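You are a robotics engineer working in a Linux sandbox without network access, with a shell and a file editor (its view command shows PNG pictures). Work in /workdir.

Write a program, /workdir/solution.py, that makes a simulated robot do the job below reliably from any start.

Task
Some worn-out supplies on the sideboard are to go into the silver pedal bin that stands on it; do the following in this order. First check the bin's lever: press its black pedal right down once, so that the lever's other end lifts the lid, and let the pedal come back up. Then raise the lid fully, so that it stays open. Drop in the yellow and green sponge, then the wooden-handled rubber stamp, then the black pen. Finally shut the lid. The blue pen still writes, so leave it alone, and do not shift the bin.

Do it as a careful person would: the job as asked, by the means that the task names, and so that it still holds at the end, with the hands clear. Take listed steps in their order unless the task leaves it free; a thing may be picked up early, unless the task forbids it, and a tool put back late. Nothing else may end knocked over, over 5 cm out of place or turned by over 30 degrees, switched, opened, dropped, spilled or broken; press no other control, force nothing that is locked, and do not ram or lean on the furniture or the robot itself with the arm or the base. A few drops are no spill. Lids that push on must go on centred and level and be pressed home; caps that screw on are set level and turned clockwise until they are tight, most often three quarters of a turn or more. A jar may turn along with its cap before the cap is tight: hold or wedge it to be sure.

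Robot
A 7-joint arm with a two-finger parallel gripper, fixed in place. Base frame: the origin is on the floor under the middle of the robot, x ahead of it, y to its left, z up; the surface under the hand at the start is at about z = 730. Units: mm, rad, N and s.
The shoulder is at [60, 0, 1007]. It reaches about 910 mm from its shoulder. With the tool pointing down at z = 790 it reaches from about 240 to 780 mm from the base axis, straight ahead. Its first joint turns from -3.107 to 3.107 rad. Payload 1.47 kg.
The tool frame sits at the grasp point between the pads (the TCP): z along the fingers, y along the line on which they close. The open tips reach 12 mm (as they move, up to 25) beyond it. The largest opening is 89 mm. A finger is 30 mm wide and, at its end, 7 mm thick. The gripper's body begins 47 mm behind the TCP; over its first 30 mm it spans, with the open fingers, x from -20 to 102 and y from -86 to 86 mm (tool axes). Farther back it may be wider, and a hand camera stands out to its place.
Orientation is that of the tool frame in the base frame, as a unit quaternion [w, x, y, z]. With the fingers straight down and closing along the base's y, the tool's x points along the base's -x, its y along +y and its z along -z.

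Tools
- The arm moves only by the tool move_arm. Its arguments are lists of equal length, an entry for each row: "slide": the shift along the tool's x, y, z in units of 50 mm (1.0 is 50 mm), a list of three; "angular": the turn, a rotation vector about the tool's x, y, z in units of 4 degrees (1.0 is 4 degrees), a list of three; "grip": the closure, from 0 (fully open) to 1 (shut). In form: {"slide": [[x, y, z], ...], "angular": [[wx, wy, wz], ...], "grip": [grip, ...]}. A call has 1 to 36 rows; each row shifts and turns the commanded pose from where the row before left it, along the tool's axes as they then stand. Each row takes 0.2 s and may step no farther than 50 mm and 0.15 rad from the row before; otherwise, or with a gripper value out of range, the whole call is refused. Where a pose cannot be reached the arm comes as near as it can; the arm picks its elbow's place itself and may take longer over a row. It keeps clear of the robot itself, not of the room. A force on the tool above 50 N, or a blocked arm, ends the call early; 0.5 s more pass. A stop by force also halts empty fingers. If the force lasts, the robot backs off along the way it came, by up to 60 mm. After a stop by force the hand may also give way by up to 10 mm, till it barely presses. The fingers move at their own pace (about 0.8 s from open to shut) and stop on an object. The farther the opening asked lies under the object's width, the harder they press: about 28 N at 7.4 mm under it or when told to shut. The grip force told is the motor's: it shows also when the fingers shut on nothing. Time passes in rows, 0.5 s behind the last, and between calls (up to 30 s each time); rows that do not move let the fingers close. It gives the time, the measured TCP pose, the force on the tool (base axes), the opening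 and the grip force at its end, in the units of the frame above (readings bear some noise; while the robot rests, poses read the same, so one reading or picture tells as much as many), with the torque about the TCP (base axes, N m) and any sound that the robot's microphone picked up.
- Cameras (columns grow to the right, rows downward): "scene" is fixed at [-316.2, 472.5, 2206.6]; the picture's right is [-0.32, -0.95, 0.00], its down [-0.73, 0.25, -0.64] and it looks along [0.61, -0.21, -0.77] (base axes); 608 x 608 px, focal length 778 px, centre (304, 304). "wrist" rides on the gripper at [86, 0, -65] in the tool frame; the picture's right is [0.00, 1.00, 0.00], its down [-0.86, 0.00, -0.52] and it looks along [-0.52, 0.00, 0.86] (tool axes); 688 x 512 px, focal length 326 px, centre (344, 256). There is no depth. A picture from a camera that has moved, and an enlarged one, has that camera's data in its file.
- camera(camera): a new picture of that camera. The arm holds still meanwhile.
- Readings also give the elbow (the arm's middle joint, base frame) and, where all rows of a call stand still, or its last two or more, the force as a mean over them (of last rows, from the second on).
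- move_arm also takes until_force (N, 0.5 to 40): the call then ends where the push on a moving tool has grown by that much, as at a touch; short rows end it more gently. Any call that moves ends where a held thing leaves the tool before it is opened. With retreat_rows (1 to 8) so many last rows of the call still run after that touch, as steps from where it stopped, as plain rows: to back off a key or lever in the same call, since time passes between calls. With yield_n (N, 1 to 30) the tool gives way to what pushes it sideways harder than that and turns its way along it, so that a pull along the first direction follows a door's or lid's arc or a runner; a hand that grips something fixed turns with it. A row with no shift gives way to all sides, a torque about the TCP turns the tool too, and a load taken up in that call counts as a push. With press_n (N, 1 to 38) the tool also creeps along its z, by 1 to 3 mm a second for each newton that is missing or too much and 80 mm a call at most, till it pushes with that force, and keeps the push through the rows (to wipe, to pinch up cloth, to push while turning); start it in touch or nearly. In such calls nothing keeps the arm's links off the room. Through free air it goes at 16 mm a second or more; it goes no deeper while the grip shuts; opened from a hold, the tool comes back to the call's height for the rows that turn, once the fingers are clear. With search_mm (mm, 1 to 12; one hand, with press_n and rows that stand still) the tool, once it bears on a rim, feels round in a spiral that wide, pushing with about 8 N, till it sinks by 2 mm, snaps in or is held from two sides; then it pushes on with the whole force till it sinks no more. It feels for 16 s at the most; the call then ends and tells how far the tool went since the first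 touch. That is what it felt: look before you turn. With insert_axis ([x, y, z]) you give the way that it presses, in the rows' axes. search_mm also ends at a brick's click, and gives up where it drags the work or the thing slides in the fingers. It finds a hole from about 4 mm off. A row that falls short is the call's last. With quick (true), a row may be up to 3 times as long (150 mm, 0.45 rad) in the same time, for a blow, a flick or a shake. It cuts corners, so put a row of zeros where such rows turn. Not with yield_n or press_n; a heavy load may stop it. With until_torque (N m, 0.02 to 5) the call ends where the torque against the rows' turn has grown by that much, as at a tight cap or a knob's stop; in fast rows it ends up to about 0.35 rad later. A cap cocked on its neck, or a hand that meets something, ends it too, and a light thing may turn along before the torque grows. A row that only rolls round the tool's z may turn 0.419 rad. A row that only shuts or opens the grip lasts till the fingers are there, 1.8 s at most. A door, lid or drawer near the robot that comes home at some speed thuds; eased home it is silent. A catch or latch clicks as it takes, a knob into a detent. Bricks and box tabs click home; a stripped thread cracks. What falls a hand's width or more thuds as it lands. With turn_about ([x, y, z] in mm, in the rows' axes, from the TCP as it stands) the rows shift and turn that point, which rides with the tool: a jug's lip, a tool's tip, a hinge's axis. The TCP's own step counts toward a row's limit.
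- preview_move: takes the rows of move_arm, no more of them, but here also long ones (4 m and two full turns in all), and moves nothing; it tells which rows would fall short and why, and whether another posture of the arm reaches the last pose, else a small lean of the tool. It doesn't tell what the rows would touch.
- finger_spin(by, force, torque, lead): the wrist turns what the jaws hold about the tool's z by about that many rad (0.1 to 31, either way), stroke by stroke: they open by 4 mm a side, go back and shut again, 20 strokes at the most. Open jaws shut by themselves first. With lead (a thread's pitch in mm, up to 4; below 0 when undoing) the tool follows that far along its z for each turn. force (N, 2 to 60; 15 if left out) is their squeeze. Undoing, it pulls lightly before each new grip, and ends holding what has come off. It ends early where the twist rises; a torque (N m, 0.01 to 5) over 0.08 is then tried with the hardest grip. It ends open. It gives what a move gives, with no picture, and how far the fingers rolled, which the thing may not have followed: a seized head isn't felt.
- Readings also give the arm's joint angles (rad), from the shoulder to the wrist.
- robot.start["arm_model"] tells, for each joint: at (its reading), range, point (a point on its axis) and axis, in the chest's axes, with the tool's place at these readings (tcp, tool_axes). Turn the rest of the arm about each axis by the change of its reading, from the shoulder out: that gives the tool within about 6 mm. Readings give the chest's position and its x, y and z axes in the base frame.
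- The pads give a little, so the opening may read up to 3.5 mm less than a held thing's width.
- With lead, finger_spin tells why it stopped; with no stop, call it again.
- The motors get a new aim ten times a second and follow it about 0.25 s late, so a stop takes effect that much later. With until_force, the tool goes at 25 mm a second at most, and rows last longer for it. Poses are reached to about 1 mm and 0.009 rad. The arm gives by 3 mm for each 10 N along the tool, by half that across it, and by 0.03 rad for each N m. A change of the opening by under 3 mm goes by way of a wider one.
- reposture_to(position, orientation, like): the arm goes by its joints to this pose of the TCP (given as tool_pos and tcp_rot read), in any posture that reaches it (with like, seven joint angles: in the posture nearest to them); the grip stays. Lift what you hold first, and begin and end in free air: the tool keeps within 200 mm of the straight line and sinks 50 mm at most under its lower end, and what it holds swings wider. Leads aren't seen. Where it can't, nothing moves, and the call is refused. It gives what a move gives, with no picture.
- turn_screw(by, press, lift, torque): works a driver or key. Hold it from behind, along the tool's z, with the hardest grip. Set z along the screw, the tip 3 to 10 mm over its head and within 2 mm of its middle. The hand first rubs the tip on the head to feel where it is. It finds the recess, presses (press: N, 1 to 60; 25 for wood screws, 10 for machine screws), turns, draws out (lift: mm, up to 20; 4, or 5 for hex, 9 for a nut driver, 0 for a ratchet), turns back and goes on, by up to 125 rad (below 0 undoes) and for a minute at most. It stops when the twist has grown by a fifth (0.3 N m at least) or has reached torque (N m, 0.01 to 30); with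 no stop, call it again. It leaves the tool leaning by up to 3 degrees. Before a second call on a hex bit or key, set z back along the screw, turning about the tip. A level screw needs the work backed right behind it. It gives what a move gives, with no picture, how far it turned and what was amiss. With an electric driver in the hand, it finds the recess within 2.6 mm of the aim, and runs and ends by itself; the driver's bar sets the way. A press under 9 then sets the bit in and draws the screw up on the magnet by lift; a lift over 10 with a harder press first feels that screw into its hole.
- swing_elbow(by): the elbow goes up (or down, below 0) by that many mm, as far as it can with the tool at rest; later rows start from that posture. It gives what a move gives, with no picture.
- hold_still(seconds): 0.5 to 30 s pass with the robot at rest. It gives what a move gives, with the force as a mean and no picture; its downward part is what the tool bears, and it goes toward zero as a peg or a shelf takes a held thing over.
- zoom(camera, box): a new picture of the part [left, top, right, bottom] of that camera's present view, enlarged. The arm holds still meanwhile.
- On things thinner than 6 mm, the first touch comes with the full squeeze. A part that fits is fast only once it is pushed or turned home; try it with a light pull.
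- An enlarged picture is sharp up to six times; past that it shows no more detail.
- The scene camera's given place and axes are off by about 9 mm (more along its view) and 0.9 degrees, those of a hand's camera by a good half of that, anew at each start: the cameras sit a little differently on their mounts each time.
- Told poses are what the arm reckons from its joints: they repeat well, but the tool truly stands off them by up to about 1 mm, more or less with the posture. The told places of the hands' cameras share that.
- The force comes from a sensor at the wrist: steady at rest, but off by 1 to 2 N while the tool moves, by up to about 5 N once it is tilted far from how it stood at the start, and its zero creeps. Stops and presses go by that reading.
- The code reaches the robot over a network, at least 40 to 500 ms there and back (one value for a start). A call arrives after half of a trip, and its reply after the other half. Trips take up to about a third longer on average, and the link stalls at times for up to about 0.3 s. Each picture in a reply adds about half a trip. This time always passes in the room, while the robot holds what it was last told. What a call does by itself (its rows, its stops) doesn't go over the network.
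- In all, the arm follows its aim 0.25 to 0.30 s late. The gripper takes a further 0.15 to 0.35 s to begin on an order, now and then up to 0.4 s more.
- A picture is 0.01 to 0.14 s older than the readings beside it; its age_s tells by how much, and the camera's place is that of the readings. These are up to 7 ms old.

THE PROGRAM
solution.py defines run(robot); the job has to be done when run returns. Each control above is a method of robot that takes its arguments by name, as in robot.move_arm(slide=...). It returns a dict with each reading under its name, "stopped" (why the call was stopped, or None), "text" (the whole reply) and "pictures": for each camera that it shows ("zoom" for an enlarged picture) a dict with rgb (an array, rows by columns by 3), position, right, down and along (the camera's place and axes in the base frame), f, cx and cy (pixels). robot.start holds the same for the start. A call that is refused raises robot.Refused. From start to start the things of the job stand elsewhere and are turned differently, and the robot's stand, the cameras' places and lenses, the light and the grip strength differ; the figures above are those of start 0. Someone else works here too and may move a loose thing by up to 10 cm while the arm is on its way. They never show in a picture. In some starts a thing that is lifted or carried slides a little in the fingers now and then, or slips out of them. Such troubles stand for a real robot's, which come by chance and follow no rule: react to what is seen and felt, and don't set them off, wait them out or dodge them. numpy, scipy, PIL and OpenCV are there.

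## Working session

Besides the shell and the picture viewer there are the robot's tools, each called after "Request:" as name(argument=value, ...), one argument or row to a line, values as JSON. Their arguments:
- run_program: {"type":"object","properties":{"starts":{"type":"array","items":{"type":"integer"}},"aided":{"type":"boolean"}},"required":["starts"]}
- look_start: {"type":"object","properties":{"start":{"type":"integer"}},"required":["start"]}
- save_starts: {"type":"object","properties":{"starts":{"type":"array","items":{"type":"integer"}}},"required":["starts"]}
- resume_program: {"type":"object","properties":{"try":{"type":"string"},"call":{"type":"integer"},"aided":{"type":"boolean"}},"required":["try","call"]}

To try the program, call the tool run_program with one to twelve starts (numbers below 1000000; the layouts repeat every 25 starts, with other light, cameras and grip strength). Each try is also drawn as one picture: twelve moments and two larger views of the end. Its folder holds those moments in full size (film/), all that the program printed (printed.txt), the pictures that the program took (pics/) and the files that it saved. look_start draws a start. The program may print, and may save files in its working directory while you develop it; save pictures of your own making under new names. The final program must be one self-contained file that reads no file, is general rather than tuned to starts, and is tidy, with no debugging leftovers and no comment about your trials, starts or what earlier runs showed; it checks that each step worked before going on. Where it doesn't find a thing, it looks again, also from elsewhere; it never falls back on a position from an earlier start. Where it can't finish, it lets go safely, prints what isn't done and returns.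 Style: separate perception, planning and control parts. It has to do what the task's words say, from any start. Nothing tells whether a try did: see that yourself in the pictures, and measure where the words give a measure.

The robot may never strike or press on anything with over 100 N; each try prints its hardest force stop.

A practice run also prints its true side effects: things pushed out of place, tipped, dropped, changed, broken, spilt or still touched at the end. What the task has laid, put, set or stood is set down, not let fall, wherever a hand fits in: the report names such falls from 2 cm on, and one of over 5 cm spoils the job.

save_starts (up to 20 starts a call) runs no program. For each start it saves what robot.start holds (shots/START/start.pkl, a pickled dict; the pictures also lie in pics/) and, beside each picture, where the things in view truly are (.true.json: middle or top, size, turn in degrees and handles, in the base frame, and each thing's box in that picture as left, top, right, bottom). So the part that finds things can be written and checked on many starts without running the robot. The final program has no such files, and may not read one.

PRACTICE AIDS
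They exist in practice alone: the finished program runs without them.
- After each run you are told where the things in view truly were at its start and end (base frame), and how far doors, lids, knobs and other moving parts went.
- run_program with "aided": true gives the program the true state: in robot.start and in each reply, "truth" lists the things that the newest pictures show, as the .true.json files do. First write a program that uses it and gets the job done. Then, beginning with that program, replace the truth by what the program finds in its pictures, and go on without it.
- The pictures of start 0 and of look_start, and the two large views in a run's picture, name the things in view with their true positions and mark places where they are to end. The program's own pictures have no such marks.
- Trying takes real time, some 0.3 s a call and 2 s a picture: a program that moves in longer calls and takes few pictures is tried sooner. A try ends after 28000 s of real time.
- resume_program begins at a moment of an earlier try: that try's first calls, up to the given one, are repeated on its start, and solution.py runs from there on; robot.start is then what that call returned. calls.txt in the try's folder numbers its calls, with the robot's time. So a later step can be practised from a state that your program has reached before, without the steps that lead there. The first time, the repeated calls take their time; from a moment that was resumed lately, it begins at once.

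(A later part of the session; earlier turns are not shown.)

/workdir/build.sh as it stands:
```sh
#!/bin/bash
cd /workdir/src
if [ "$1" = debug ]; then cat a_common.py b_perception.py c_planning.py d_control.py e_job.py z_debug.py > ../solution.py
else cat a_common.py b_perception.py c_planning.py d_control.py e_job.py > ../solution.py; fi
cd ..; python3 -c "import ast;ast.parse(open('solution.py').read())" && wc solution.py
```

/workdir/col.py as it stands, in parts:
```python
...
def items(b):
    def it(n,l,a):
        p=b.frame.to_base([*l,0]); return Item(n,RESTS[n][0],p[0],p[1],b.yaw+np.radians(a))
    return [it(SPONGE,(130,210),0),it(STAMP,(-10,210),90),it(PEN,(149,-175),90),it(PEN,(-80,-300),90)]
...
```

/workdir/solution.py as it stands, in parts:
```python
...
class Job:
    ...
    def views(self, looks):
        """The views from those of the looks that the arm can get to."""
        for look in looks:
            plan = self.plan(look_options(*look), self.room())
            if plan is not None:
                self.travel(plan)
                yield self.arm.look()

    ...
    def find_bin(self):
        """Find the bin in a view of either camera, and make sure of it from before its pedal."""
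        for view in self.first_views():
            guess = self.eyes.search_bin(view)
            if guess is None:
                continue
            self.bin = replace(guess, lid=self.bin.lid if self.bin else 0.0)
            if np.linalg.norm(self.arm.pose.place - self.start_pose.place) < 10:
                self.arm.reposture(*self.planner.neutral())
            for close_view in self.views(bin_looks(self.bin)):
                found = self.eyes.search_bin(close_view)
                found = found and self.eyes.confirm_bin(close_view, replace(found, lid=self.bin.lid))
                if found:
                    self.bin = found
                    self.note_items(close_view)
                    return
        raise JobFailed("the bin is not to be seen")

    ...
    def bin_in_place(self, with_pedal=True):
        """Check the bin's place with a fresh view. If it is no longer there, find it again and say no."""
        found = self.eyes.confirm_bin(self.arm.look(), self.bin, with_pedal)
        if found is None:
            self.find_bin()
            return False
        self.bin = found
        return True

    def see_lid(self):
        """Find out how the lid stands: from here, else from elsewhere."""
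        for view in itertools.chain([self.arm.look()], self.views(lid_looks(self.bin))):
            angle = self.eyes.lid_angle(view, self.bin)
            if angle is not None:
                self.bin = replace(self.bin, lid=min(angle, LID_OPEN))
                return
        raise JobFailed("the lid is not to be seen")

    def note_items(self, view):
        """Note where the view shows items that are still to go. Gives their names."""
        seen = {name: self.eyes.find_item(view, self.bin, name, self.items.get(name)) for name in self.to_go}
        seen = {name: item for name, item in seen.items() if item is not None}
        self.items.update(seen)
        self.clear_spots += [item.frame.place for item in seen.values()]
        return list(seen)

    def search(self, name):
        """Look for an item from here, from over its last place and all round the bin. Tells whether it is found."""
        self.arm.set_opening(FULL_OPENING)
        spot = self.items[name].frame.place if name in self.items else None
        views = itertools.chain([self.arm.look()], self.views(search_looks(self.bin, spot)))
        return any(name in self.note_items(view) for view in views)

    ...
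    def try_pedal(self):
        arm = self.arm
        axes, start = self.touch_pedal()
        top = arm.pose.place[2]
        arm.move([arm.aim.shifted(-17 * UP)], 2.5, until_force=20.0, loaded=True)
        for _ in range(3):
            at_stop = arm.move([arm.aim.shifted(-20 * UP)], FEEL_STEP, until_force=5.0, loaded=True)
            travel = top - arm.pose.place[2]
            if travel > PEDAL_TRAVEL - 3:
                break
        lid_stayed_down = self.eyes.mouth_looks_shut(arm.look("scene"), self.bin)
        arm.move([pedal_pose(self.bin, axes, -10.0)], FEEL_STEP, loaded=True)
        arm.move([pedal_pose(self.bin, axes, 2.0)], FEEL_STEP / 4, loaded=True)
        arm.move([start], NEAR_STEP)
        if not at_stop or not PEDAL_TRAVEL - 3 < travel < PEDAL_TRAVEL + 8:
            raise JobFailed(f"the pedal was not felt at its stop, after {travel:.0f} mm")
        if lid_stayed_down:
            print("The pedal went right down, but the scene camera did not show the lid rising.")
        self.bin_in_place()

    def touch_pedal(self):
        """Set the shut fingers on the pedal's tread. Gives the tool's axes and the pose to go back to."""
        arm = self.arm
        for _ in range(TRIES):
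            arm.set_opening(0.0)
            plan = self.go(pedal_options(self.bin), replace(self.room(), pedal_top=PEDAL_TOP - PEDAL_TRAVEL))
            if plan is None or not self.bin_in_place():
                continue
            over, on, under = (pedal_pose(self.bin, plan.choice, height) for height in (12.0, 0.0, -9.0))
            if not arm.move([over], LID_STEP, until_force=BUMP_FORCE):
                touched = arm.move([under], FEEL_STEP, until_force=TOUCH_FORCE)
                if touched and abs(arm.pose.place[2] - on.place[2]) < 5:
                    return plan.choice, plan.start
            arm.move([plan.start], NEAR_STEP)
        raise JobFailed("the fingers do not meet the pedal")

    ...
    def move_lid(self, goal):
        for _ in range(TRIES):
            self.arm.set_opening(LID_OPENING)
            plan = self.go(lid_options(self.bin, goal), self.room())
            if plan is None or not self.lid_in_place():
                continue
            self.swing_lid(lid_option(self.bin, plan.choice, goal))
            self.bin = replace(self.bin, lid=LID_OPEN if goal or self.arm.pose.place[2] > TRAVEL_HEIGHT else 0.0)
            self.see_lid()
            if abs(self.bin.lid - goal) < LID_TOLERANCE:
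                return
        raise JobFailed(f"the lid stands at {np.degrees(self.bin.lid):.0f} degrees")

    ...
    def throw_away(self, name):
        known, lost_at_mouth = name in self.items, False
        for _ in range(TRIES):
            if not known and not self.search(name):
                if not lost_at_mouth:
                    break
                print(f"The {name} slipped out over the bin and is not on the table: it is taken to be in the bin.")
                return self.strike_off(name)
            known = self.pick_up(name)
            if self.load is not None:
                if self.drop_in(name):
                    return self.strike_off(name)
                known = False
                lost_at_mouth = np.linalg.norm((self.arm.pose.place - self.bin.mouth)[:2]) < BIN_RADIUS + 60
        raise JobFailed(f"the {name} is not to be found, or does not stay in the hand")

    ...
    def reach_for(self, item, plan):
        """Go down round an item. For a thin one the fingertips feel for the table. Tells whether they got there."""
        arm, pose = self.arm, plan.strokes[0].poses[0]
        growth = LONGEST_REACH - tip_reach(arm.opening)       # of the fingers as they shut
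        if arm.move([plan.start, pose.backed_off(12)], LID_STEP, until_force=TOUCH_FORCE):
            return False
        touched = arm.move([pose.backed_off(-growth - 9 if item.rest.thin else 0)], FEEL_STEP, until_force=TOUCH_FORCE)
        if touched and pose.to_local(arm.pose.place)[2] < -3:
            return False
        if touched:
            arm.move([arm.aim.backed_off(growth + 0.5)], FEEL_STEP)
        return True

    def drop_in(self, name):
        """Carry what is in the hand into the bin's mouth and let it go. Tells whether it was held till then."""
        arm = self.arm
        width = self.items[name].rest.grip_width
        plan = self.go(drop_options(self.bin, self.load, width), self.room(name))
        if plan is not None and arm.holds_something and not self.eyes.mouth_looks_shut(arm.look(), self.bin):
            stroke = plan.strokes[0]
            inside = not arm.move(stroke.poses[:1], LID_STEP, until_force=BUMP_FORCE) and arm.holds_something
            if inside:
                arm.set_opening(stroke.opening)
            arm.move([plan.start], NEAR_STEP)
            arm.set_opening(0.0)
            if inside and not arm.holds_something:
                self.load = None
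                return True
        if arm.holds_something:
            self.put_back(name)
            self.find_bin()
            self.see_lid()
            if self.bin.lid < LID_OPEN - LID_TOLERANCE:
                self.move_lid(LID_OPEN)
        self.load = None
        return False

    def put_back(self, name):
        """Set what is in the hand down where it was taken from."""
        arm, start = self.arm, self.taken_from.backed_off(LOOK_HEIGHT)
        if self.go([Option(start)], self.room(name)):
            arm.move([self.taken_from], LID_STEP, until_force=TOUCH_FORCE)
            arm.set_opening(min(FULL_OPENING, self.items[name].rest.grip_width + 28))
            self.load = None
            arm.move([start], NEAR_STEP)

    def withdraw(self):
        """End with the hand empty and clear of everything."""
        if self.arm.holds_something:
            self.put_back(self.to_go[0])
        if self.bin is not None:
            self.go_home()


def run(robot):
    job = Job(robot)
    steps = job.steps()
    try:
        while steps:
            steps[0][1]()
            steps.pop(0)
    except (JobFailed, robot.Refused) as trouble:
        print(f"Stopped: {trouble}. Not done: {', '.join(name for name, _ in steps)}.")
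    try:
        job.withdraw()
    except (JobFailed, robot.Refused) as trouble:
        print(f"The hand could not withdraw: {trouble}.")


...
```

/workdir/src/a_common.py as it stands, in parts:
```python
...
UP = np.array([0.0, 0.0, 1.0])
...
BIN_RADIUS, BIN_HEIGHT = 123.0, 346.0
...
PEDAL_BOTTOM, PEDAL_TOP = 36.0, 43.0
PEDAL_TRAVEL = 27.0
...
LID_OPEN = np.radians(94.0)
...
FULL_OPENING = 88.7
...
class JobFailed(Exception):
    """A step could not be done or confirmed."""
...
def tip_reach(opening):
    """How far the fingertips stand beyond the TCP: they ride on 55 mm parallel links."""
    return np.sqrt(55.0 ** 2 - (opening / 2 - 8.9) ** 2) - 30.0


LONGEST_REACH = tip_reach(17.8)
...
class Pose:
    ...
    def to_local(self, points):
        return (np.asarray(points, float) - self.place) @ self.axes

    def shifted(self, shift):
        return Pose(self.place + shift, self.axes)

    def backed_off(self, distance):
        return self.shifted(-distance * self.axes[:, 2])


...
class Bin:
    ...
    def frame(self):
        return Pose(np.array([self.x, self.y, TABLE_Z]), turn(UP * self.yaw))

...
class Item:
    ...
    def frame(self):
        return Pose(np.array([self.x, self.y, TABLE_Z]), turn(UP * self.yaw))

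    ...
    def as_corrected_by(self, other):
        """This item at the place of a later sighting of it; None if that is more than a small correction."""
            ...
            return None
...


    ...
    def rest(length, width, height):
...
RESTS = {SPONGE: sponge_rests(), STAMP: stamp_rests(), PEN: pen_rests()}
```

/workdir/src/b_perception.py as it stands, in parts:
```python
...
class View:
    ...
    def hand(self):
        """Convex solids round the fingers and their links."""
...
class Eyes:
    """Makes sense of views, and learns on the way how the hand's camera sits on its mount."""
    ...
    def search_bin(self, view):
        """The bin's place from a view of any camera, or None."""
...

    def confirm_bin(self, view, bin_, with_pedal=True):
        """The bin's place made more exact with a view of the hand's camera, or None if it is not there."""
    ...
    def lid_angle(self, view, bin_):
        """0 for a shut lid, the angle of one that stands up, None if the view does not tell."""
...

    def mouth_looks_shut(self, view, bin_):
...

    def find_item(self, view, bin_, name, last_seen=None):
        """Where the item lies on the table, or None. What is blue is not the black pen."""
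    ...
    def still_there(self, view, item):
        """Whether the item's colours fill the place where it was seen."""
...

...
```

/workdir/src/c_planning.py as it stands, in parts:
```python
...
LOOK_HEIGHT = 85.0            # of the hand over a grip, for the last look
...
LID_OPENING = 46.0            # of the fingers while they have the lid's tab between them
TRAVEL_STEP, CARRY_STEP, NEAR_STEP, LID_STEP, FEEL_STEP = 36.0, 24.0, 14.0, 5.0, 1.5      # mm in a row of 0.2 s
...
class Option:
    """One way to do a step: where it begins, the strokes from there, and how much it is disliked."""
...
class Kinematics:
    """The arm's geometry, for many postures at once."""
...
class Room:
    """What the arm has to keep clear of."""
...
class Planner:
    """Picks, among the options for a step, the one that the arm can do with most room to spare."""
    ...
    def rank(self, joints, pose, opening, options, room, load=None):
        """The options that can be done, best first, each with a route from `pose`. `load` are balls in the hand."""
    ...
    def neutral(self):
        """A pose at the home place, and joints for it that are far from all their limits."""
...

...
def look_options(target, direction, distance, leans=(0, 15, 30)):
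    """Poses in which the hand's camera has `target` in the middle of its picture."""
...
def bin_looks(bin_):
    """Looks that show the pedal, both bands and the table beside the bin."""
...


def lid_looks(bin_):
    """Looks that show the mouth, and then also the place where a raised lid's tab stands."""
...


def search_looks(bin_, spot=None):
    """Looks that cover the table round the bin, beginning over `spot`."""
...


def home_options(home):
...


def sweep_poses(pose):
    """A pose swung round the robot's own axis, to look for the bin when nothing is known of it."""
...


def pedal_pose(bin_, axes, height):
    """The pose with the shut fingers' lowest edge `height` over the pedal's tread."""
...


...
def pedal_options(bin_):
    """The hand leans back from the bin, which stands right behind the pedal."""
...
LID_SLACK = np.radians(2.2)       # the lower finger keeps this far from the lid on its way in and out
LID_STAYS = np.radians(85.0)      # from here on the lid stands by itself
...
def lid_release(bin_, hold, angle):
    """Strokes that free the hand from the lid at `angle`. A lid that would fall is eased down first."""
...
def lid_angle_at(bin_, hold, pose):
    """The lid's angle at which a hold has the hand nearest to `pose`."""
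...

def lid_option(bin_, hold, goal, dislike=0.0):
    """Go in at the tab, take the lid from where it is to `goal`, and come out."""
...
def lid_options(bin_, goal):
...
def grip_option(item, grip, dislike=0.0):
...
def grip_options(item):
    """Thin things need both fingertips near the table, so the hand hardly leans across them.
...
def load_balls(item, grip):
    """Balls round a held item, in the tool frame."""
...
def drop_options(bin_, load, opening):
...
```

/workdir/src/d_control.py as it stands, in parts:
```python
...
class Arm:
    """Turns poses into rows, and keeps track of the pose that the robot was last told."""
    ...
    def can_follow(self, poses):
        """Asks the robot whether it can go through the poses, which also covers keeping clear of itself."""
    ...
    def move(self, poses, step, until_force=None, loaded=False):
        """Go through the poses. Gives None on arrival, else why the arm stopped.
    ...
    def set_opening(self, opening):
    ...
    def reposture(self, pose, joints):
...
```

```bash
cd /workdir; cp src/e_job.py old/e_job_v1.py; cat > src/e_job.py <<'EOF'
# ======================================================================================
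# The job
# ======================================================================================

TRIES = 8
TOUCH_FORCE, BUMP_FORCE = 4.0, 8.0
LID_TOLERANCE = np.radians(3.5)


class Job:
    """The steps of the job. Each looks before it acts and checks its outcome, or raises JobFailed."""

    def __init__(self, robot):
        self.arm = Arm(robot)
        self.start_pose, self.start_joints = self.arm.pose, self.arm.joints
        self.eyes = Eyes()
        self.planner = Planner(Kinematics(robot.start), self.start_pose.place)
        self.bin = None
        self.items = {}             # those on the table, as last seen
        self.to_go = list(RESTS)    # the names of those not yet in the bin
        self.clear_spots = []       # where the table is known to bear nothing else
        self.taken_from = None      # the pose in which the hand last took an item

    def steps(self):
        return [("find the bin", self.find_bin), ("try the pedal", self.try_pedal),
                ("raise the lid", partial(self.move_lid, LID_OPEN)),
                *[(f"drop in the {name}", partial(self.throw_away, name)) for name in RESTS],
                ("shut the lid", partial(self.move_lid, 0.0))]

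    # ---- Getting about ----

    @property
    def load(self):
        """Balls round what is in the hand, or None."""
        return load_balls(self.items[self.to_go[0]], self.taken_from) if self.arm.holds_something else None

    def room(self, without=None):
        return Room(self.bin, [item for name, item in self.items.items() if name != without], self.clear_spots)

    def plan(self, options, room):
        """The best option that the robot agrees it can follow from where it is, or None."""
        arm = self.arm
        for plan in self.planner.rank(arm.joints, arm.aim, arm.width, options, room, self.load)[:8]:
            if arm.can_follow(plan.route + [pose for stroke in plan.strokes for pose in stroke.poses]):
                return plan
        return None

    def travel(self, plan):
        """Follow a plan's route. Tells whether the hand got there."""
        return not self.arm.move(plan.route, CARRY_STEP if self.arm.holds_something else TRAVEL_STEP)

    def go_home(self):
        plan = self.plan(home_options(self.start_pose.place), self.room())
        return plan is not None and self.travel(plan)

    def go(self, options, room):
        """Go to where the best option begins, if need be from a fresh posture. Gives it, or None if not there."""
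        plan = self.plan(options, room)
        if plan is None and self.go_home():
            self.arm.reposture(*self.planner.neutral())
            plan = self.plan(options, room)
        return plan if plan is not None and self.travel(plan) else None

    def views(self, looks):
        """The view from here, and then those from the looks that the arm can get to."""
        yield self.arm.look()
        yield from self.views_from(looks)

    def views_from(self, looks):
        for look in looks:
            plan = self.plan(look_options(*look), self.room())
            if plan is not None:
                self.travel(plan)
                yield self.arm.look()
EOF
cat fake.py
```

```text
"""Offline check of the planner: runs the step sequence on kinematics only."""
import sys, time, numpy as np, pickle
exec(open('src/a_common.py').read()); exec(open('src/c_planning.py').read())
np.set_printoptions(precision=2,suppress=True,linewidth=200)
st=pickle.load(open('shots/0/start.pkl','rb')); K=Kinematics(st)
STANDS={0:(540,300,180,[327,4,1229]),1:(590,250,180,[325,-28,1229]),23:(640,250,180,[430,-51,1229]),4:(735,42,135,[326,26,1229]),6:(665,-170,135,[421,96,1229])}
def run(x,y,yaw,home,shift=None,verbose=True):
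    b=Bin(x,y,np.radians(yaw)); pl=Planner(K,np.array(home,float)); pose,q=pl.neutral()
    q=K.follow(q[None],pose.place[None],pose.axes[None],20)[0][0]
    def item(n,l,a,i):
        p=b.frame.to_base([*l,0])+(0 if shift is None else shift[i]); return Item(n,RESTS[n][0],p[0],p[1],b.yaw+np.radians(a))
    items=[item(SPONGE,(130,210),0,0),item(STAMP,(-10,210),90,1),item(PEN,(149,-175),90,2)]
    room=Room(b,list(items),[i.frame.place for i in items]); S=dict(q=q,pose=pose,ok=True)
    def do(tag,opts,opening,load=None):
        t=time.time(); r=pl.rank(S['q'],S['pose'],opening,opts(),room,load)
        if not r:
            S['pose'],q=pl.neutral(); S['q']=K.follow(q[None],S['pose'].place[None],S['pose'].axes[None],20)[0][0]
            r=pl.rank(S['q'],S['pose'],opening,opts(),room,load); tag+='(N)'
        if not r: print('   ',tag,'NONE'); S['ok']=False; return None
        p=r[0]
        for s in Planner._track(S['pose'],[Stroke(p.route)]+p.strokes): S['q']=K.follow(S['q'][None],s[0][None],s[1][None])[0][0]
        S['pose']=Pose(s[0],s[1])
        if verbose or '(N)' in tag or p.dislike>25: print('   ',tag,len(r),'cost %.1f'%p.dislike,'z',p.start.axes[:,2],'x',p.start.axes[:,0],p.choice if not isinstance(p.choice,np.ndarray) else '','q',S['q'],'%.1fs'%(time.time()-t))
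        return p
    do('look',lambda:look_options(b.frame.to_base([130,0,200]),-b.front*0.8-UP,400),88.7)
    room.pedal_top=18; do("pedal",lambda:pedal_options(b),0.); room.pedal_top=44
    do('open',lambda:lid_options(room.bin,LID_OPEN),46.); room.bin=replace(b,lid=LID_OPEN)
    for it in items:
        room.items.remove(it)
        p=do('grip '+it.name,lambda:grip_options(it),88.7)
        if p is None: continue
        load=load_balls(it,p.strokes[0].poses[0])
        do('drop',lambda:drop_options(room.bin,load,it.rest.grip_width),it.rest.grip_width,load)
    do('shut',lambda:lid_options(room.bin,0.),46.)
    return S['ok']
if __name__=='__main__':
    for s,a in STANDS.items():
        print(s); run(*a)
```

```bash
cd /workdir; cat > src/e_job.py <<'EOF'
# ======================================================================================
# The job
# ======================================================================================

TRIES = 8
TOUCH_FORCE, BUMP_FORCE = 4.0, 8.0
LID_TOLERANCE = np.radians(3.5)


class Job:
    """The steps of the job. Each looks before it acts and checks its outcome, or raises JobFailed."""

    def __init__(self, robot):
        self.arm = Arm(robot)
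        self.start_pose, self.start_joints = self.arm.pose, self.arm.joints
        self.eyes = Eyes(self.arm.look())
        self.planner = Planner(Kinematics(robot.start), self.start_pose.place)
        self.bin = None
        self.items = {}             # those on the table, as last seen
        self.to_go = list(RESTS)    # the names of those not yet in the bin
        self.clear_spots = []       # where items have lain, so that nothing else stands there
        self.taken = None           # the item last taken, and the pose in which it was

    def steps(self):
        return [("find the bin", self.find_bin), ("try the pedal", self.try_pedal),
                ("raise the lid", partial(self.move_lid, LID_OPEN)),
                *[(f"drop in the {name}", partial(self.throw_away, name)) for name in RESTS],
                ("shut the lid", partial(self.move_lid, 0.0))]

    # ---- Getting about ----

    @property
    def load(self):
        return load_balls(*self.taken) if self.arm.holds_something else None

    def room(self, without=None):
        return Room(self.bin, [item for name, item in self.items.items() if name != without], self.clear_spots)

    def plan(self, options, room):
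        """The best option that the robot agrees it can follow from where it is, or None."""
        arm = self.arm
        for plan in self.planner.rank(arm.joints, arm.aim, arm.width, options, room, self.load)[:8]:
            if arm.can_follow(plan.route + [pose for stroke in plan.strokes for pose in stroke.poses]):
                return plan
        return None

    def travel(self, plan):
        """Follow a plan's route, if there is one. Tells whether the hand got there."""
        step = CARRY_STEP if self.arm.holds_something else TRAVEL_STEP
        return plan is not None and not self.arm.move(plan.route, step)

    def go_home(self, room):
        return self.travel(self.plan(home_options(self.start_pose.place), room))

    def go(self, options, room):
        """Go to where the best option begins, if need be from a fresh posture. Gives it, or None if not there."""
        plan = self.plan(options, room)
        if plan is None and self.go_home(room):
            self.arm.reposture(*self.planner.neutral())
            plan = self.plan(options, room)
        return plan if self.travel(plan) else None

    def views(self, looks):
        """The views from those of the looks that the arm can get to."""
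        for look in looks:
            if self.go(look_options(*look), self.room()):
                yield self.arm.look()

    # ---- Finding things ----

    def find_bin(self):
        """Find the bin in a view of either camera, and make sure of it from before its pedal."""
        lid = 0.0 if self.bin is None else self.bin.lid
        for view in self.wide_views():
            guess = self.eyes.search_bin(view)
            if guess is None:
                continue
            self.bin = replace(guess, lid=lid)
            if np.linalg.norm(self.arm.pose.place - self.start_pose.place) < 10:
                self.arm.reposture(*self.planner.neutral())
            for close_view in self.views(bin_looks(self.bin)):
                found = self.eyes.search_bin(close_view)
                found = found and self.eyes.confirm_bin(close_view, replace(found, lid=lid))
                if found:
                    self.bin = found
                    self.note_items(close_view)
                    return
        raise JobFailed("the bin is not to be seen")

    def wide_views(self):
        yield self.arm.look()
        yield self.arm.look("scene")
        if self.bin is not None:
            if not self.go_home(self.room()):
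                return
            self.arm.reposture(self.start_pose, self.start_joints)
        for pose in sweep_poses(self.start_pose):
            self.arm.move([pose], CARRY_STEP)
            yield self.arm.look()

    def bin_in_place(self, with_pedal=True):
        """Check the bin's place with a fresh view. If it is no longer there, find it again and say no."""
        found = self.eyes.confirm_bin(self.arm.look(), self.bin, with_pedal)
        if found is None:
            self.find_bin()
            return False
        self.bin = found
        return True

    def see_lid(self):
        """Find out how the lid stands: from here, else from elsewhere."""
        for view in itertools.chain([self.arm.look()], self.views(lid_looks(self.bin))):
            angle = self.eyes.lid_angle(view, self.bin)
            if angle is not None:
                self.bin = replace(self.bin, lid=min(angle, LID_OPEN))
                return
        raise JobFailed("the lid is not to be seen")

    def note_items(self, view):
        """Note where the view shows items that are still to go. Gives their names."""
        seen = {name: self.eyes.find_item(view, self.bin, name, self.items.get(name)) for name in self.to_go}
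        seen = {name: item for name, item in seen.items() if item is not None}
        self.items.update(seen)
        self.clear_spots += [item.frame.place for item in seen.values()]
        return list(seen)

    def search(self, name):
        """Look for an item from here, from over its last place and all round the bin. Tells whether it is found."""
        self.arm.set_opening(FULL_OPENING)
        spot = self.items[name].frame.place if name in self.items else None
        views = itertools.chain([self.arm.look()], self.views(search_looks(self.bin, spot)))
        return any(name in self.note_items(view) for view in views)

    # ---- The pedal ----

    def try_pedal(self):
        """Press the pedal till its stop is felt, see the lid lifted, and ease the pedal back up."""
        arm = self.arm
        axes, start = self.touch_pedal()
        top = arm.pose.place[2]
        arm.move([arm.aim.shifted(-17 * UP)], 2.5, until_force=20.0, loaded=True)
        for _ in range(3):
            stopped = arm.move([arm.aim.shifted(-PEDAL_TRAVEL * UP)], FEEL_STEP, until_force=5.0, loaded=True)
            travel = top - arm.pose.place[2]
            if stopped and travel > PEDAL_TRAVEL - 3:
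                break
        lid_stayed_down = self.eyes.mouth_looks_shut(arm.look("scene"), self.bin)
        arm.move([pedal_pose(self.bin, axes, -8.0)], FEEL_STEP, loaded=True)
        arm.move([pedal_pose(self.bin, axes, 0.0)], FEEL_STEP / 10, loaded=True)
        arm.move([pedal_pose(self.bin, axes, 12.0), start], NEAR_STEP)
        if not stopped or not PEDAL_TRAVEL - 3 < travel < PEDAL_TRAVEL + 8:
            raise JobFailed(f"the pedal was not felt at its stop, after {travel:.0f} mm")
        if lid_stayed_down:
            print("The pedal went right down, but the scene camera did not show the lid rising.")
        self.bin_in_place()

    def touch_pedal(self):
        """Set the shut fingers on the pedal's tread. Gives the tool's axes and the pose to go back to."""
        arm = self.arm
        for _ in range(TRIES):
            arm.set_opening(0.0)
            plan = self.go(pedal_options(self.bin), replace(self.room(), pedal_top=PEDAL_TOP - PEDAL_TRAVEL))
            if plan is None or not self.bin_in_place():
                continue
            over, on, under = (pedal_pose(self.bin, plan.choice, height) for height in (12.0, 0.0, -9.0))
            if not arm.move([over], LID_STEP, until_force=BUMP_FORCE):
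                touched = arm.move([under], FEEL_STEP, until_force=TOUCH_FORCE)
                if touched and abs(arm.pose.place[2] - on.place[2]) < 5:
                    return plan.choice, plan.start
            arm.move([plan.start], NEAR_STEP)
        raise JobFailed("the fingers do not meet the pedal")

    # ---- The lid ----

    def move_lid(self, goal):
        for _ in range(TRIES):
            self.arm.set_opening(LID_OPENING)
            plan = self.go(lid_options(self.bin, goal), self.room())
            if plan is not None and self.tab_in_place():
                self.bin = replace(self.bin, lid=self.swing_lid(plan.choice, goal))
            self.see_lid()
            if abs(self.bin.lid - goal) < LID_TOLERANCE:
                return
        raise JobFailed(f"the lid stands at {np.degrees(self.bin.lid):.0f} degrees")

    def tab_in_place(self):
        """Whether a fresh view agrees with where the hand is about to go for the lid's tab."""
        if self.bin.lid == 0:
            return self.bin_in_place(with_pedal=False)
        angle = self.eyes.lid_angle(self.arm.look(), self.bin)
        return angle is None or abs(angle - self.bin.lid) < LID_SLACK

    def swing_lid(self, hold, goal):
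        """Take the lid to `goal`; at a bump, leave it where it rests by itself. Gives the angle it should now have."""
        arm, option = self.arm, lid_option(self.bin, hold, goal)
        entry, *strokes = option.strokes
        if arm.move(entry.poses, entry.step, until_force=BUMP_FORCE):
            arm.move([option.start], NEAR_STEP)
            return self.bin.lid
        if not any(arm.move(stroke.poses, stroke.step, until_force=BUMP_FORCE) for stroke in strokes):
            return goal
        angle = lid_angle_at(self.bin, hold, arm.pose)
        for stroke in lid_release(self.bin, hold, angle):
            arm.move(stroke.poses, stroke.step, until_force=2 * BUMP_FORCE)
        return 0.0 if angle < LID_STAYS else angle

    # ---- The items ----

    def throw_away(self, name):
        """Get an item into the bin. Whenever it is missed or slips away, it is looked for again."""
        lost_over_bin = False
        for attempt in range(TRIES):
            if (attempt or name not in self.items) and not self.search(name):
                if not lost_over_bin:
                    raise JobFailed(f"the {name} is not to be seen")
                print(f"The {name} slipped out over the bin and is not on the table: it is taken to be in the bin.")
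                break
            if self.pick_up(name):
                if self.drop_in(name):
                    break
                lost_over_bin = np.linalg.norm((self.arm.pose.place - self.bin.mouth)[:2]) < BIN_RADIUS + 60
        else:
            raise JobFailed(f"the {name} could not be taken or held")
        self.to_go.remove(name)
        del self.items[name]

    def pick_up(self, name):
        """One try at taking an item. Tells whether it is in the hand."""
        arm, item = self.arm, self.items[name]
        arm.set_opening(FULL_OPENING)
        plan = self.go(grip_options(item), self.room(name))
        if plan is None or name not in self.note_items(arm.look()):
            return False
        item = item.as_corrected_by(self.items[name])
        plan = item and self.plan([grip_option(item, plan.choice)], self.room(name))
        if plan is None:
            return False
        arm.set_opening(plan.strokes[0].opening)
        if self.reach_for(item, plan) and self.eyes.still_there(arm.look(), item):
            self.taken = item, arm.pose
            arm.set_opening(0.0)
            if not arm.holds_something or arm.width > item.rest.grip_width + 8:
                arm.set_opening(plan.strokes[0].opening)
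        arm.move([plan.start], NEAR_STEP)
        return arm.holds_something

    def reach_for(self, item, plan):
        """Go down round an item. For a thin one the fingertips feel for the table. Tells whether they got there."""
        arm, pose = self.arm, plan.strokes[0].poses[0]
        growth = LONGEST_REACH - tip_reach(arm.opening)       # of the fingers as they shut
        if arm.move([plan.start, pose.backed_off(12)], LID_STEP, until_force=TOUCH_FORCE):
            return False
        lowest = pose.backed_off(-growth - 9) if item.rest.thin else pose
        if arm.move([lowest], FEEL_STEP, until_force=TOUCH_FORCE):
            if pose.to_local(arm.pose.place)[2] < -3:
                return False
            arm.move([arm.aim.backed_off(growth + 0.5)], FEEL_STEP)
        return True

    def drop_in(self, name):
        """Carry what is in the hand into the bin's mouth and let it go. Tells whether it was held till then."""
        arm = self.arm
        plan = self.go(drop_options(self.bin, self.load, self.items[name].rest.grip_width), self.room(name))
        if plan is not None and arm.holds_something and not self.eyes.mouth_looks_shut(arm.look(), self.bin):
            stroke = plan.strokes[0]
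            inside = not arm.move(stroke.poses[:1], LID_STEP, until_force=BUMP_FORCE) and arm.holds_something
            if inside:
                arm.set_opening(stroke.opening)
            arm.move([plan.start], NEAR_STEP)
            arm.set_opening(0.0)
            if inside and not arm.holds_something:
                return True
        if arm.holds_something:
            self.put_back()
            self.find_bin()
            self.see_lid()
            if self.bin.lid < LID_OPEN - LID_TOLERANCE:
                self.move_lid(LID_OPEN)
        return False

    def put_back(self):
        """Set what is in the hand down where it was taken from."""
        arm, (item, pose) = self.arm, self.taken
        start = pose.backed_off(LOOK_HEIGHT)
        if self.go([Option(start)], self.room(item.name)):
            arm.move([pose], LID_STEP, until_force=TOUCH_FORCE)
            arm.set_opening(min(FULL_OPENING, item.rest.grip_width + 28))
            arm.move([start], NEAR_STEP)
        if arm.holds_something:
            raise JobFailed(f"there is no free way to set the {item.name} down")

    def withdraw(self):
        """End with the hand empty and clear of everything."""
        if self.arm.holds_something:
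            self.put_back()
        if self.bin is not None:
            self.go_home(self.room())


def run(robot):
    job = Job(robot)
    steps = job.steps()
    try:
        while steps:
            steps[0][1]()
            steps.pop(0)
    except (JobFailed, robot.Refused) as trouble:
        print(f"Stopped: {trouble}. Not done: {', '.join(name for name, _ in steps)}.")
    try:
        job.withdraw()
    except (JobFailed, robot.Refused) as trouble:
        print(f"The hand could not withdraw: {trouble}.")
EOF
./build.sh debug
cat > rep.py <<'EOF'
"""Short digest of the logs of some runs."""
import sys,re,glob
for d in sys.argv[1:]:
    print('##',d, open(d+'/printed.txt').read().strip()[:400])
    try: L=open(d+'/log.txt').read().splitlines()
    except FileNotFoundError: continue
    step=[]; 
    for l in L:
        l=re.sub(r'the force on the tool changed.*got','',l)
        if l.startswith('Job.'):
            n=l.split()[0][4:]
            if n in('search','put_back') or (n in('pick_up','drop_in') and l.endswith('False')): print('   ',l[:150])
            if n in('find_bin','try_pedal','move_lid','throw_away'): step.append(n[:5])
        elif l.startswith('Planner.rank'):
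            m=re.search(r'\] (\d+) plans(?: best ([\d.]+))?',l)
            if int(m[1])==0 or float(m[2])>20: print('   ',len(step),l[:150])
        elif l.startswith('Arm.can_follow') and 'False' in l: print('   ',len(step),l)
        elif l.startswith('Arm.reposture') and step: print('   ',len(step),l[:120])
        elif l.startswith('Arm.move'):
            if ('-> None' not in l and not('step=1.5' in l and len(step) in(1,5) and 'stopped in row' in l and 'left' not in l)) or 'heard' in l and 'click' not in l: print('   ',len(step),l[:230])
        elif l.startswith('Eyes.still_there') and 'False' in l: print('   ',len(step),l)
        elif l.startswith(('Eyes.confirm_bin','Eyes.search_bin')) and '] None' in l: print('   ',len(step),l[:60])
    print('    lid', [l.split()[-1] for l in L if l.startswith('Eyes.lid_angle')], 'widths',[re.search(r'w=([\d.]+)',l)[1] for l in L if l.startswith('Arm.set_opening') and l.split()[2]=='0.0'])
EOF
python3 rep.py runs/009_start0
```

```text
 1582  8864 76421 solution.py
## runs/009_start0 
    1 Arm.move [0.0s] n=1 step=0.375 {'loaded': True} -> None t=43.2 at [380.4 299.3 802.5] w=0.0 F=[-0.1, 0.4, 0.9] ['heard: thud']
    Job.pick_up [1.6s] ==== ('sponge',) -> False
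    Job.pick_up [1.2s] ==== ('rubber stamp',) -> False
    Job.pick_up [1.6s] ==== ('black pen',) -> False
    lid ['94.0', '94.0', 'None', '0.0'] widths ['0.0', '23.6', '0.0', '29.9', '0.0', '10.0', '0.0']
```

Request:
run_program(
  starts=[1,4,6,8,23,17],
)

```text
start 1: the program ran to its end; ended at 317 s after 118 calls; force stops 0; side effects: none; picture: runs/010_start1/film.png
truly, at the start (base frame, mm): pedal middle [440.0, 250.0, 769.0], turned to -0.0 degrees (shut 0.0, open 6.0); pedal bin lid middle [589.0, 250.0, 1093.0], turned to -0.0 degrees (shut 0.0, open 94.0); sponge middle [460.0, 40.0, 746.0]; pedal bin middle [590.0, 250.0, 902.0], turned -90.0 degrees; rubber stamp middle [600.0, 40.0, 769.0], turned 90.0 degrees; pen middle [441.0, 425.0, 735.0], turned 90.0 degrees
truly, at the end (base frame, mm): pedal middle [440.0, 250.0, 769.0], turned to -0.0 degrees (shut 0.0, open 6.0); pedal bin lid middle [589.0, 250.0, 1093.0], turned to -0.0 degrees (shut 0.0, open 94.0); pedal bin middle [590.0, 250.0, 902.0], turned -90.0 degrees
truly, parts that move: pedal turns from 0 (shut) to 6 (open) degrees: -0 at the start, -0 to 6.4 on the way, -0 at the end; pedal bin lid turns from 0 (shut) to 94 (open) degrees: -0 at the start, -0 to 94 on the way, -0 at the end; right sideboard door turns from 0 (shut) to 108 (open) degrees: 0 at the start, 0 to 0 on the way, 0 at the end; left supply cupboard door turns from 0 (shut) to 108 (open) degrees: 0 at the start, 0 to 0 on the way, 0 at the end; parcel scale tare button slides from 0 (shut) to 2 (open) mm: -0 at the start, -0 to -0 on the way, -0 at the end

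start 4: the program ran to its end; ended at 291 s after 121 calls; force stops 0; side effects: none; picture: runs/010_start4/film.png
truly, at the start (base frame, mm): pedal middle [629.0, 148.0, 769.0], turned to -0.0 degrees (shut 0.0, open 6.0); pedal bin lid middle [735.0, 43.0, 1093.0], turned to -0.0 degrees (shut 0.0, open 94.0); sponge middle [495.0, -14.0, 746.0]; pedal bin middle [735.0, 42.0, 902.0], turned -135.0 degrees; rubber stamp middle [594.0, -113.0, 769.0], turned 45.0 degrees; pen middle [754.0, 271.0, 735.0], turned 45.0 degrees
truly, at the end (base frame, mm): pedal middle [631.0, 149.0, 769.0], turned to -0.0 degrees (shut 0.0, open 6.0); pedal bin lid middle [735.0, 43.0, 1093.0], turned to -0.0 degrees (shut 0.0, open 94.0); pedal bin middle [736.0, 42.0, 902.0], turned -135.0 degrees
truly, parts that move: pedal turns from 0 (shut) to 6 (open) degrees: -0 at the start, -0 to 6.3 on the way, -0 at the end; pedal bin lid turns from 0 (shut) to 94 (open) degrees: -0 at the start, -0 to 94 on the way, -0 at the end; right sideboard door turns from 0 (shut) to 108 (open) degrees: 0 at the start, 0 to 0 on the way, 0 at the end; left supply cupboard door turns from 0 (shut) to 108 (open) degrees: 0 at the start, 0 to 0 on the way, 0 at the end; parcel scale tare button slides from 0 (shut) to 2 (open) mm: -0 at the start, -0 to -0 on the way, -0 at the end

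start 6: the program ran to its end; ended at 289 s after 106 calls; force stops 0; side effects: none; picture: runs/010_start6/film.png
truly, at the start (base frame, mm): pedal middle [559.0, -64.0, 769.0], turned to -0.0 degrees (shut 0.0, open 6.0); pedal bin lid middle [664.0, -169.0, 1093.0], turned to -0.0 degrees (shut 0.0, open 94.0); sponge middle [424.0, -226.0, 746.0]; pedal bin middle [665.0, -170.0, 902.0], turned -135.0 degrees; rubber stamp middle [523.0, -325.0, 769.0], turned 45.0 degrees; pen middle [683.0, 59.0, 735.0], turned 45.0 degrees
truly, at the end (base frame, mm): pedal middle [559.0, -64.0, 769.0], turned to -0.0 degrees (shut 0.0, open 6.0); pedal bin lid middle [664.0, -169.0, 1093.0], turned to -0.0 degrees (shut 0.0, open 94.0); pedal bin middle [665.0, -170.0, 902.0], turned -135.0 degrees
truly, parts that move: pedal turns from 0 (shut) to 6 (open) degrees: -0 at the start, -0 to 6.4 on the way, -0 at the end; pedal bin lid turns from 0 (shut) to 94 (open) degrees: -0 at the start, -0 to 94 on the way, -0 at the end; right sideboard door turns from 0 (shut) to 108 (open) degrees: 0 at the start, 0 to 0 on the way, 0 at the end; left supply cupboard door turns from 0 (shut) to 108 (open) degrees: 0 at the start, 0 to 0 on the way, 0 at the end; parcel scale tare button slides from 0 (shut) to 2 (open) mm: -0 at the start, -0 to -0 on the way, -0 at the end

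start 8: the program ran to its end; ended at 270 s after 102 calls; force stops 0; side effects: none; picture: runs/010_start8/film.png
truly, at the start (base frame, mm): pedal middle [390.0, 300.0, 769.0], turned to -0.0 degrees (shut 0.0, open 6.0); pedal bin lid middle [539.0, 300.0, 1093.0], turned to -0.0 degrees (shut 0.0, open 94.0); sponge middle [410.0, 90.0, 746.0]; pedal bin middle [540.0, 300.0, 902.0], turned -90.0 degrees; rubber stamp middle [550.0, 90.0, 769.0], turned 90.0 degrees; pen middle [391.0, 475.0, 735.0], turned 90.0 degrees
truly, at the end (base frame, mm): pedal middle [391.0, 299.0, 769.0], turned to -0.0 degrees (shut 0.0, open 6.0); pedal bin lid middle [540.0, 300.0, 1093.0], turned to -0.0 degrees (shut 0.0, open 94.0); pedal bin middle [541.0, 300.0, 902.0], turned -90.0 degrees
truly, parts that move: pedal turns from 0 (shut) to 6 (open) degrees: -0 at the start, -0 to 6.4 on the way, -0 at the end; pedal bin lid turns from 0 (shut) to 94 (open) degrees: -0 at the start, -0 to 94 on the way, -0 at the end; right sideboard door turns from 0 (shut) to 108 (open) degrees: 0 at the start, 0 to 0 on the way, 0 at the end; left supply cupboard door turns from 0 (shut) to 108 (open) degrees: 0 at the start, 0 to 0 on the way, 0 at the end; parcel scale tare button slides from 0 (shut) to 2 (open) mm: -0 at the start, -0 to -0 on the way, -0 at the end

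start 23: the program ran to its end; ended at 288 s after 102 calls; force stops 0; side effects: none; picture: runs/010_start23/film.png
truly, at the start (base frame, mm): pedal middle [490.0, 250.0, 769.0], turned to -0.0 degrees (shut 0.0, open 6.0); pedal bin lid middle [639.0, 250.0, 1093.0], turned to -0.0 degrees (shut 0.0, open 94.0); sponge middle [510.0, 40.0, 746.0]; pedal bin middle [640.0, 250.0, 902.0], turned -90.0 degrees; rubber stamp middle [650.0, 40.0, 769.0], turned 90.0 degrees; pen middle [491.0, 425.0, 735.0], turned 90.0 degrees
truly, at the end (base frame, mm): pedal middle [490.0, 250.0, 769.0], turned to -0.0 degrees (shut 0.0, open 6.0); pedal bin lid middle [639.0, 250.0, 1093.0], turned to -0.0 degrees (shut 0.0, open 94.0); pedal bin middle [640.0, 250.0, 902.0], turned -90.0 degrees
truly, parts that move: pedal turns from 0 (shut) to 6 (open) degrees: -0 at the start, -0 to 6.4 on the way, -0 at the end; pedal bin lid turns from 0 (shut) to 94 (open) degrees: -0 at the start, -0 to 94 on the way, -0 at the end; right sideboard door turns from 0 (shut) to 108 (open) degrees: 0 at the start, 0 to 0 on the way, 0 at the end; left supply cupboard door turns from 0 (shut) to 108 (open) degrees: 0 at the start, 0 to 0 on the way, 0 at the end; parcel scale tare button slides from 0 (shut) to 2 (open) mm: -0 at the start, -0 to -0 on the way, -0 at the end

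start 17: the program ran to its end; ended at 295 s after 116 calls; force stops 0; side effects: none; picture: runs/010_start17/film.png
truly, at the start (base frame, mm): pedal middle [559.0, -64.0, 769.0], turned to -0.0 degrees (shut 0.0, open 6.0); pedal bin lid middle [664.0, -169.0, 1093.0], turned to -0.0 degrees (shut 0.0, open 94.0); sponge middle [424.0, -226.0, 746.0]; pedal bin middle [665.0, -170.0, 902.0], turned -135.0 degrees; rubber stamp middle [523.0, -325.0, 769.0], turned 45.0 degrees; pen middle [683.0, 59.0, 735.0], turned 45.0 degrees
truly, at the end (base frame, mm): pedal middle [559.0, -64.0, 769.0], turned to -0.0 degrees (shut 0.0, open 6.0); pedal bin lid middle [664.0, -169.0, 1093.0], turned to -0.0 degrees (shut 0.0, open 94.0); pedal bin middle [665.0, -170.0, 902.0], turned -135.0 degrees
truly, parts that move: pedal turns from 0 (shut) to 6 (open) degrees: -0 at the start, -0 to 6.4 on the way, -0 at the end; pedal bin lid turns from 0 (shut) to 94 (open) degrees: -0 at the start, -0 to 94 on the way, -0 at the end; right sideboard door turns from 0 (shut) to 108 (open) degrees: 0 at the start, 0 to 0 on the way, 0 at the end; left supply cupboard door turns from 0 (shut) to 108 (open) degrees: 0 at the start, 0 to 0 on the way, 0 at the end; parcel scale tare button slides from 0 (shut) to 2 (open) mm: -0 at the start, -0 to -0 on the way, -0 at the end
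```

```bash
cd /workdir; python3 rep.py runs/010_*
```

```text
## runs/010_start1 
    1 Arm.move [0.0s] n=1 step=0.15 {'loaded': True} -> None t=46.8 at [428.8 252.3 802. ] w=0.0 F=[-4.6, -0.6, 7.7] ['heard: thud']
    2 Arm.move [0.0s] n=20 step=5.0 {'until_force': 8.0} -> stopped in row 18:  t=79.9 at [ 544.2  228.4 1293.8] w=45.9 F=[-2.4, 0.5, -0.7] 
    lid ['None', '0.0', '94.5', '94.0', 'None', '0.0'] widths ['0.0', '30.0', '0.0', '30.0', '0.0', '10.0', '0.0']
## runs/010_start17 
    1 Arm.move [0.0s] n=1 step=0.15 {'loaded': True} -> None t=43.8 at [553.  -58.8 802.6] w=0.0 F=[-2.3, 1.7, 6.2] ['heard: thud']
    2 Arm.move [0.0s] n=20 step=5.0 {'until_force': 8.0} -> stopped in row 15:  t=69.4 at [ 603.8 -151.4 1288.1] w=46.1 F=[-3.3, 0.4, 1.9] 
    lid ['None', '0.0', '94.0', '94.0', 'None', '0.0'] widths ['0.0', '22.0', '0.0', '30.0', '0.0', '9.9', '0.0']
## runs/010_start23 
    lid ['94.0', '94.0', 'None', '0.0'] widths ['0.0', '24.8', '0.0', '31.2', '0.0', '10.0', '0.0']
## runs/010_start4 
    Job.pick_up [1.4s] ==== ('black pen',) -> False
    Job.search [0.2s] ==== ('black pen',) -> True
    5 Arm.move [0.0s] n=2 step=24.0 {} -> stopped in row 6: the held thing left the tool; the commanded pose is now the measured one t=200.5 at [670.8 277.5 927. ] w=0.0 F=[0.2, 0.8, 4.7] ['heard: thud']
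    Job.drop_in [0.7s] ==== ('black pen',) -> False
    Job.search [0.1s] ==== ('black pen',) -> True
    lid ['94.0', '94.0', 'None', '0.0'] widths ['0.0', '23.2', '0.0', '30.5', '0.0', '9.7', '10.0', '0.0']
## runs/010_start6 
    1 Arm.move [0.0s] n=1 step=0.15 {'loaded': True} -> None t=50.1 at [553.3 -55.3 802.7] w=0.0 F=[-3.2, 2.2, 7.2] ['heard: thud']
    Job.pick_up [0.9s] ==== ('rubber stamp',) -> False
    Job.search [0.2s] ==== ('rubber stamp',) -> True
    lid ['94.0', '94.0', 'None', '0.0'] widths ['0.0', '22.0', '0.0', '30.0', '0.0', '10.0', '0.0']
## runs/010_start8 
    1 Arm.move [0.0s] n=1 step=0.15 {'loaded': True} -> None t=48.4 at [381.3 299.  802.1] w=0.0 F=[-4.7, -1.2, 7.5] ['heard: thud']
    lid ['94.0', '94.0', 'None', '0.0'] widths ['0.0', '22.2', '0.0', '30.0', '0.0', '10.1', '0.0']
```

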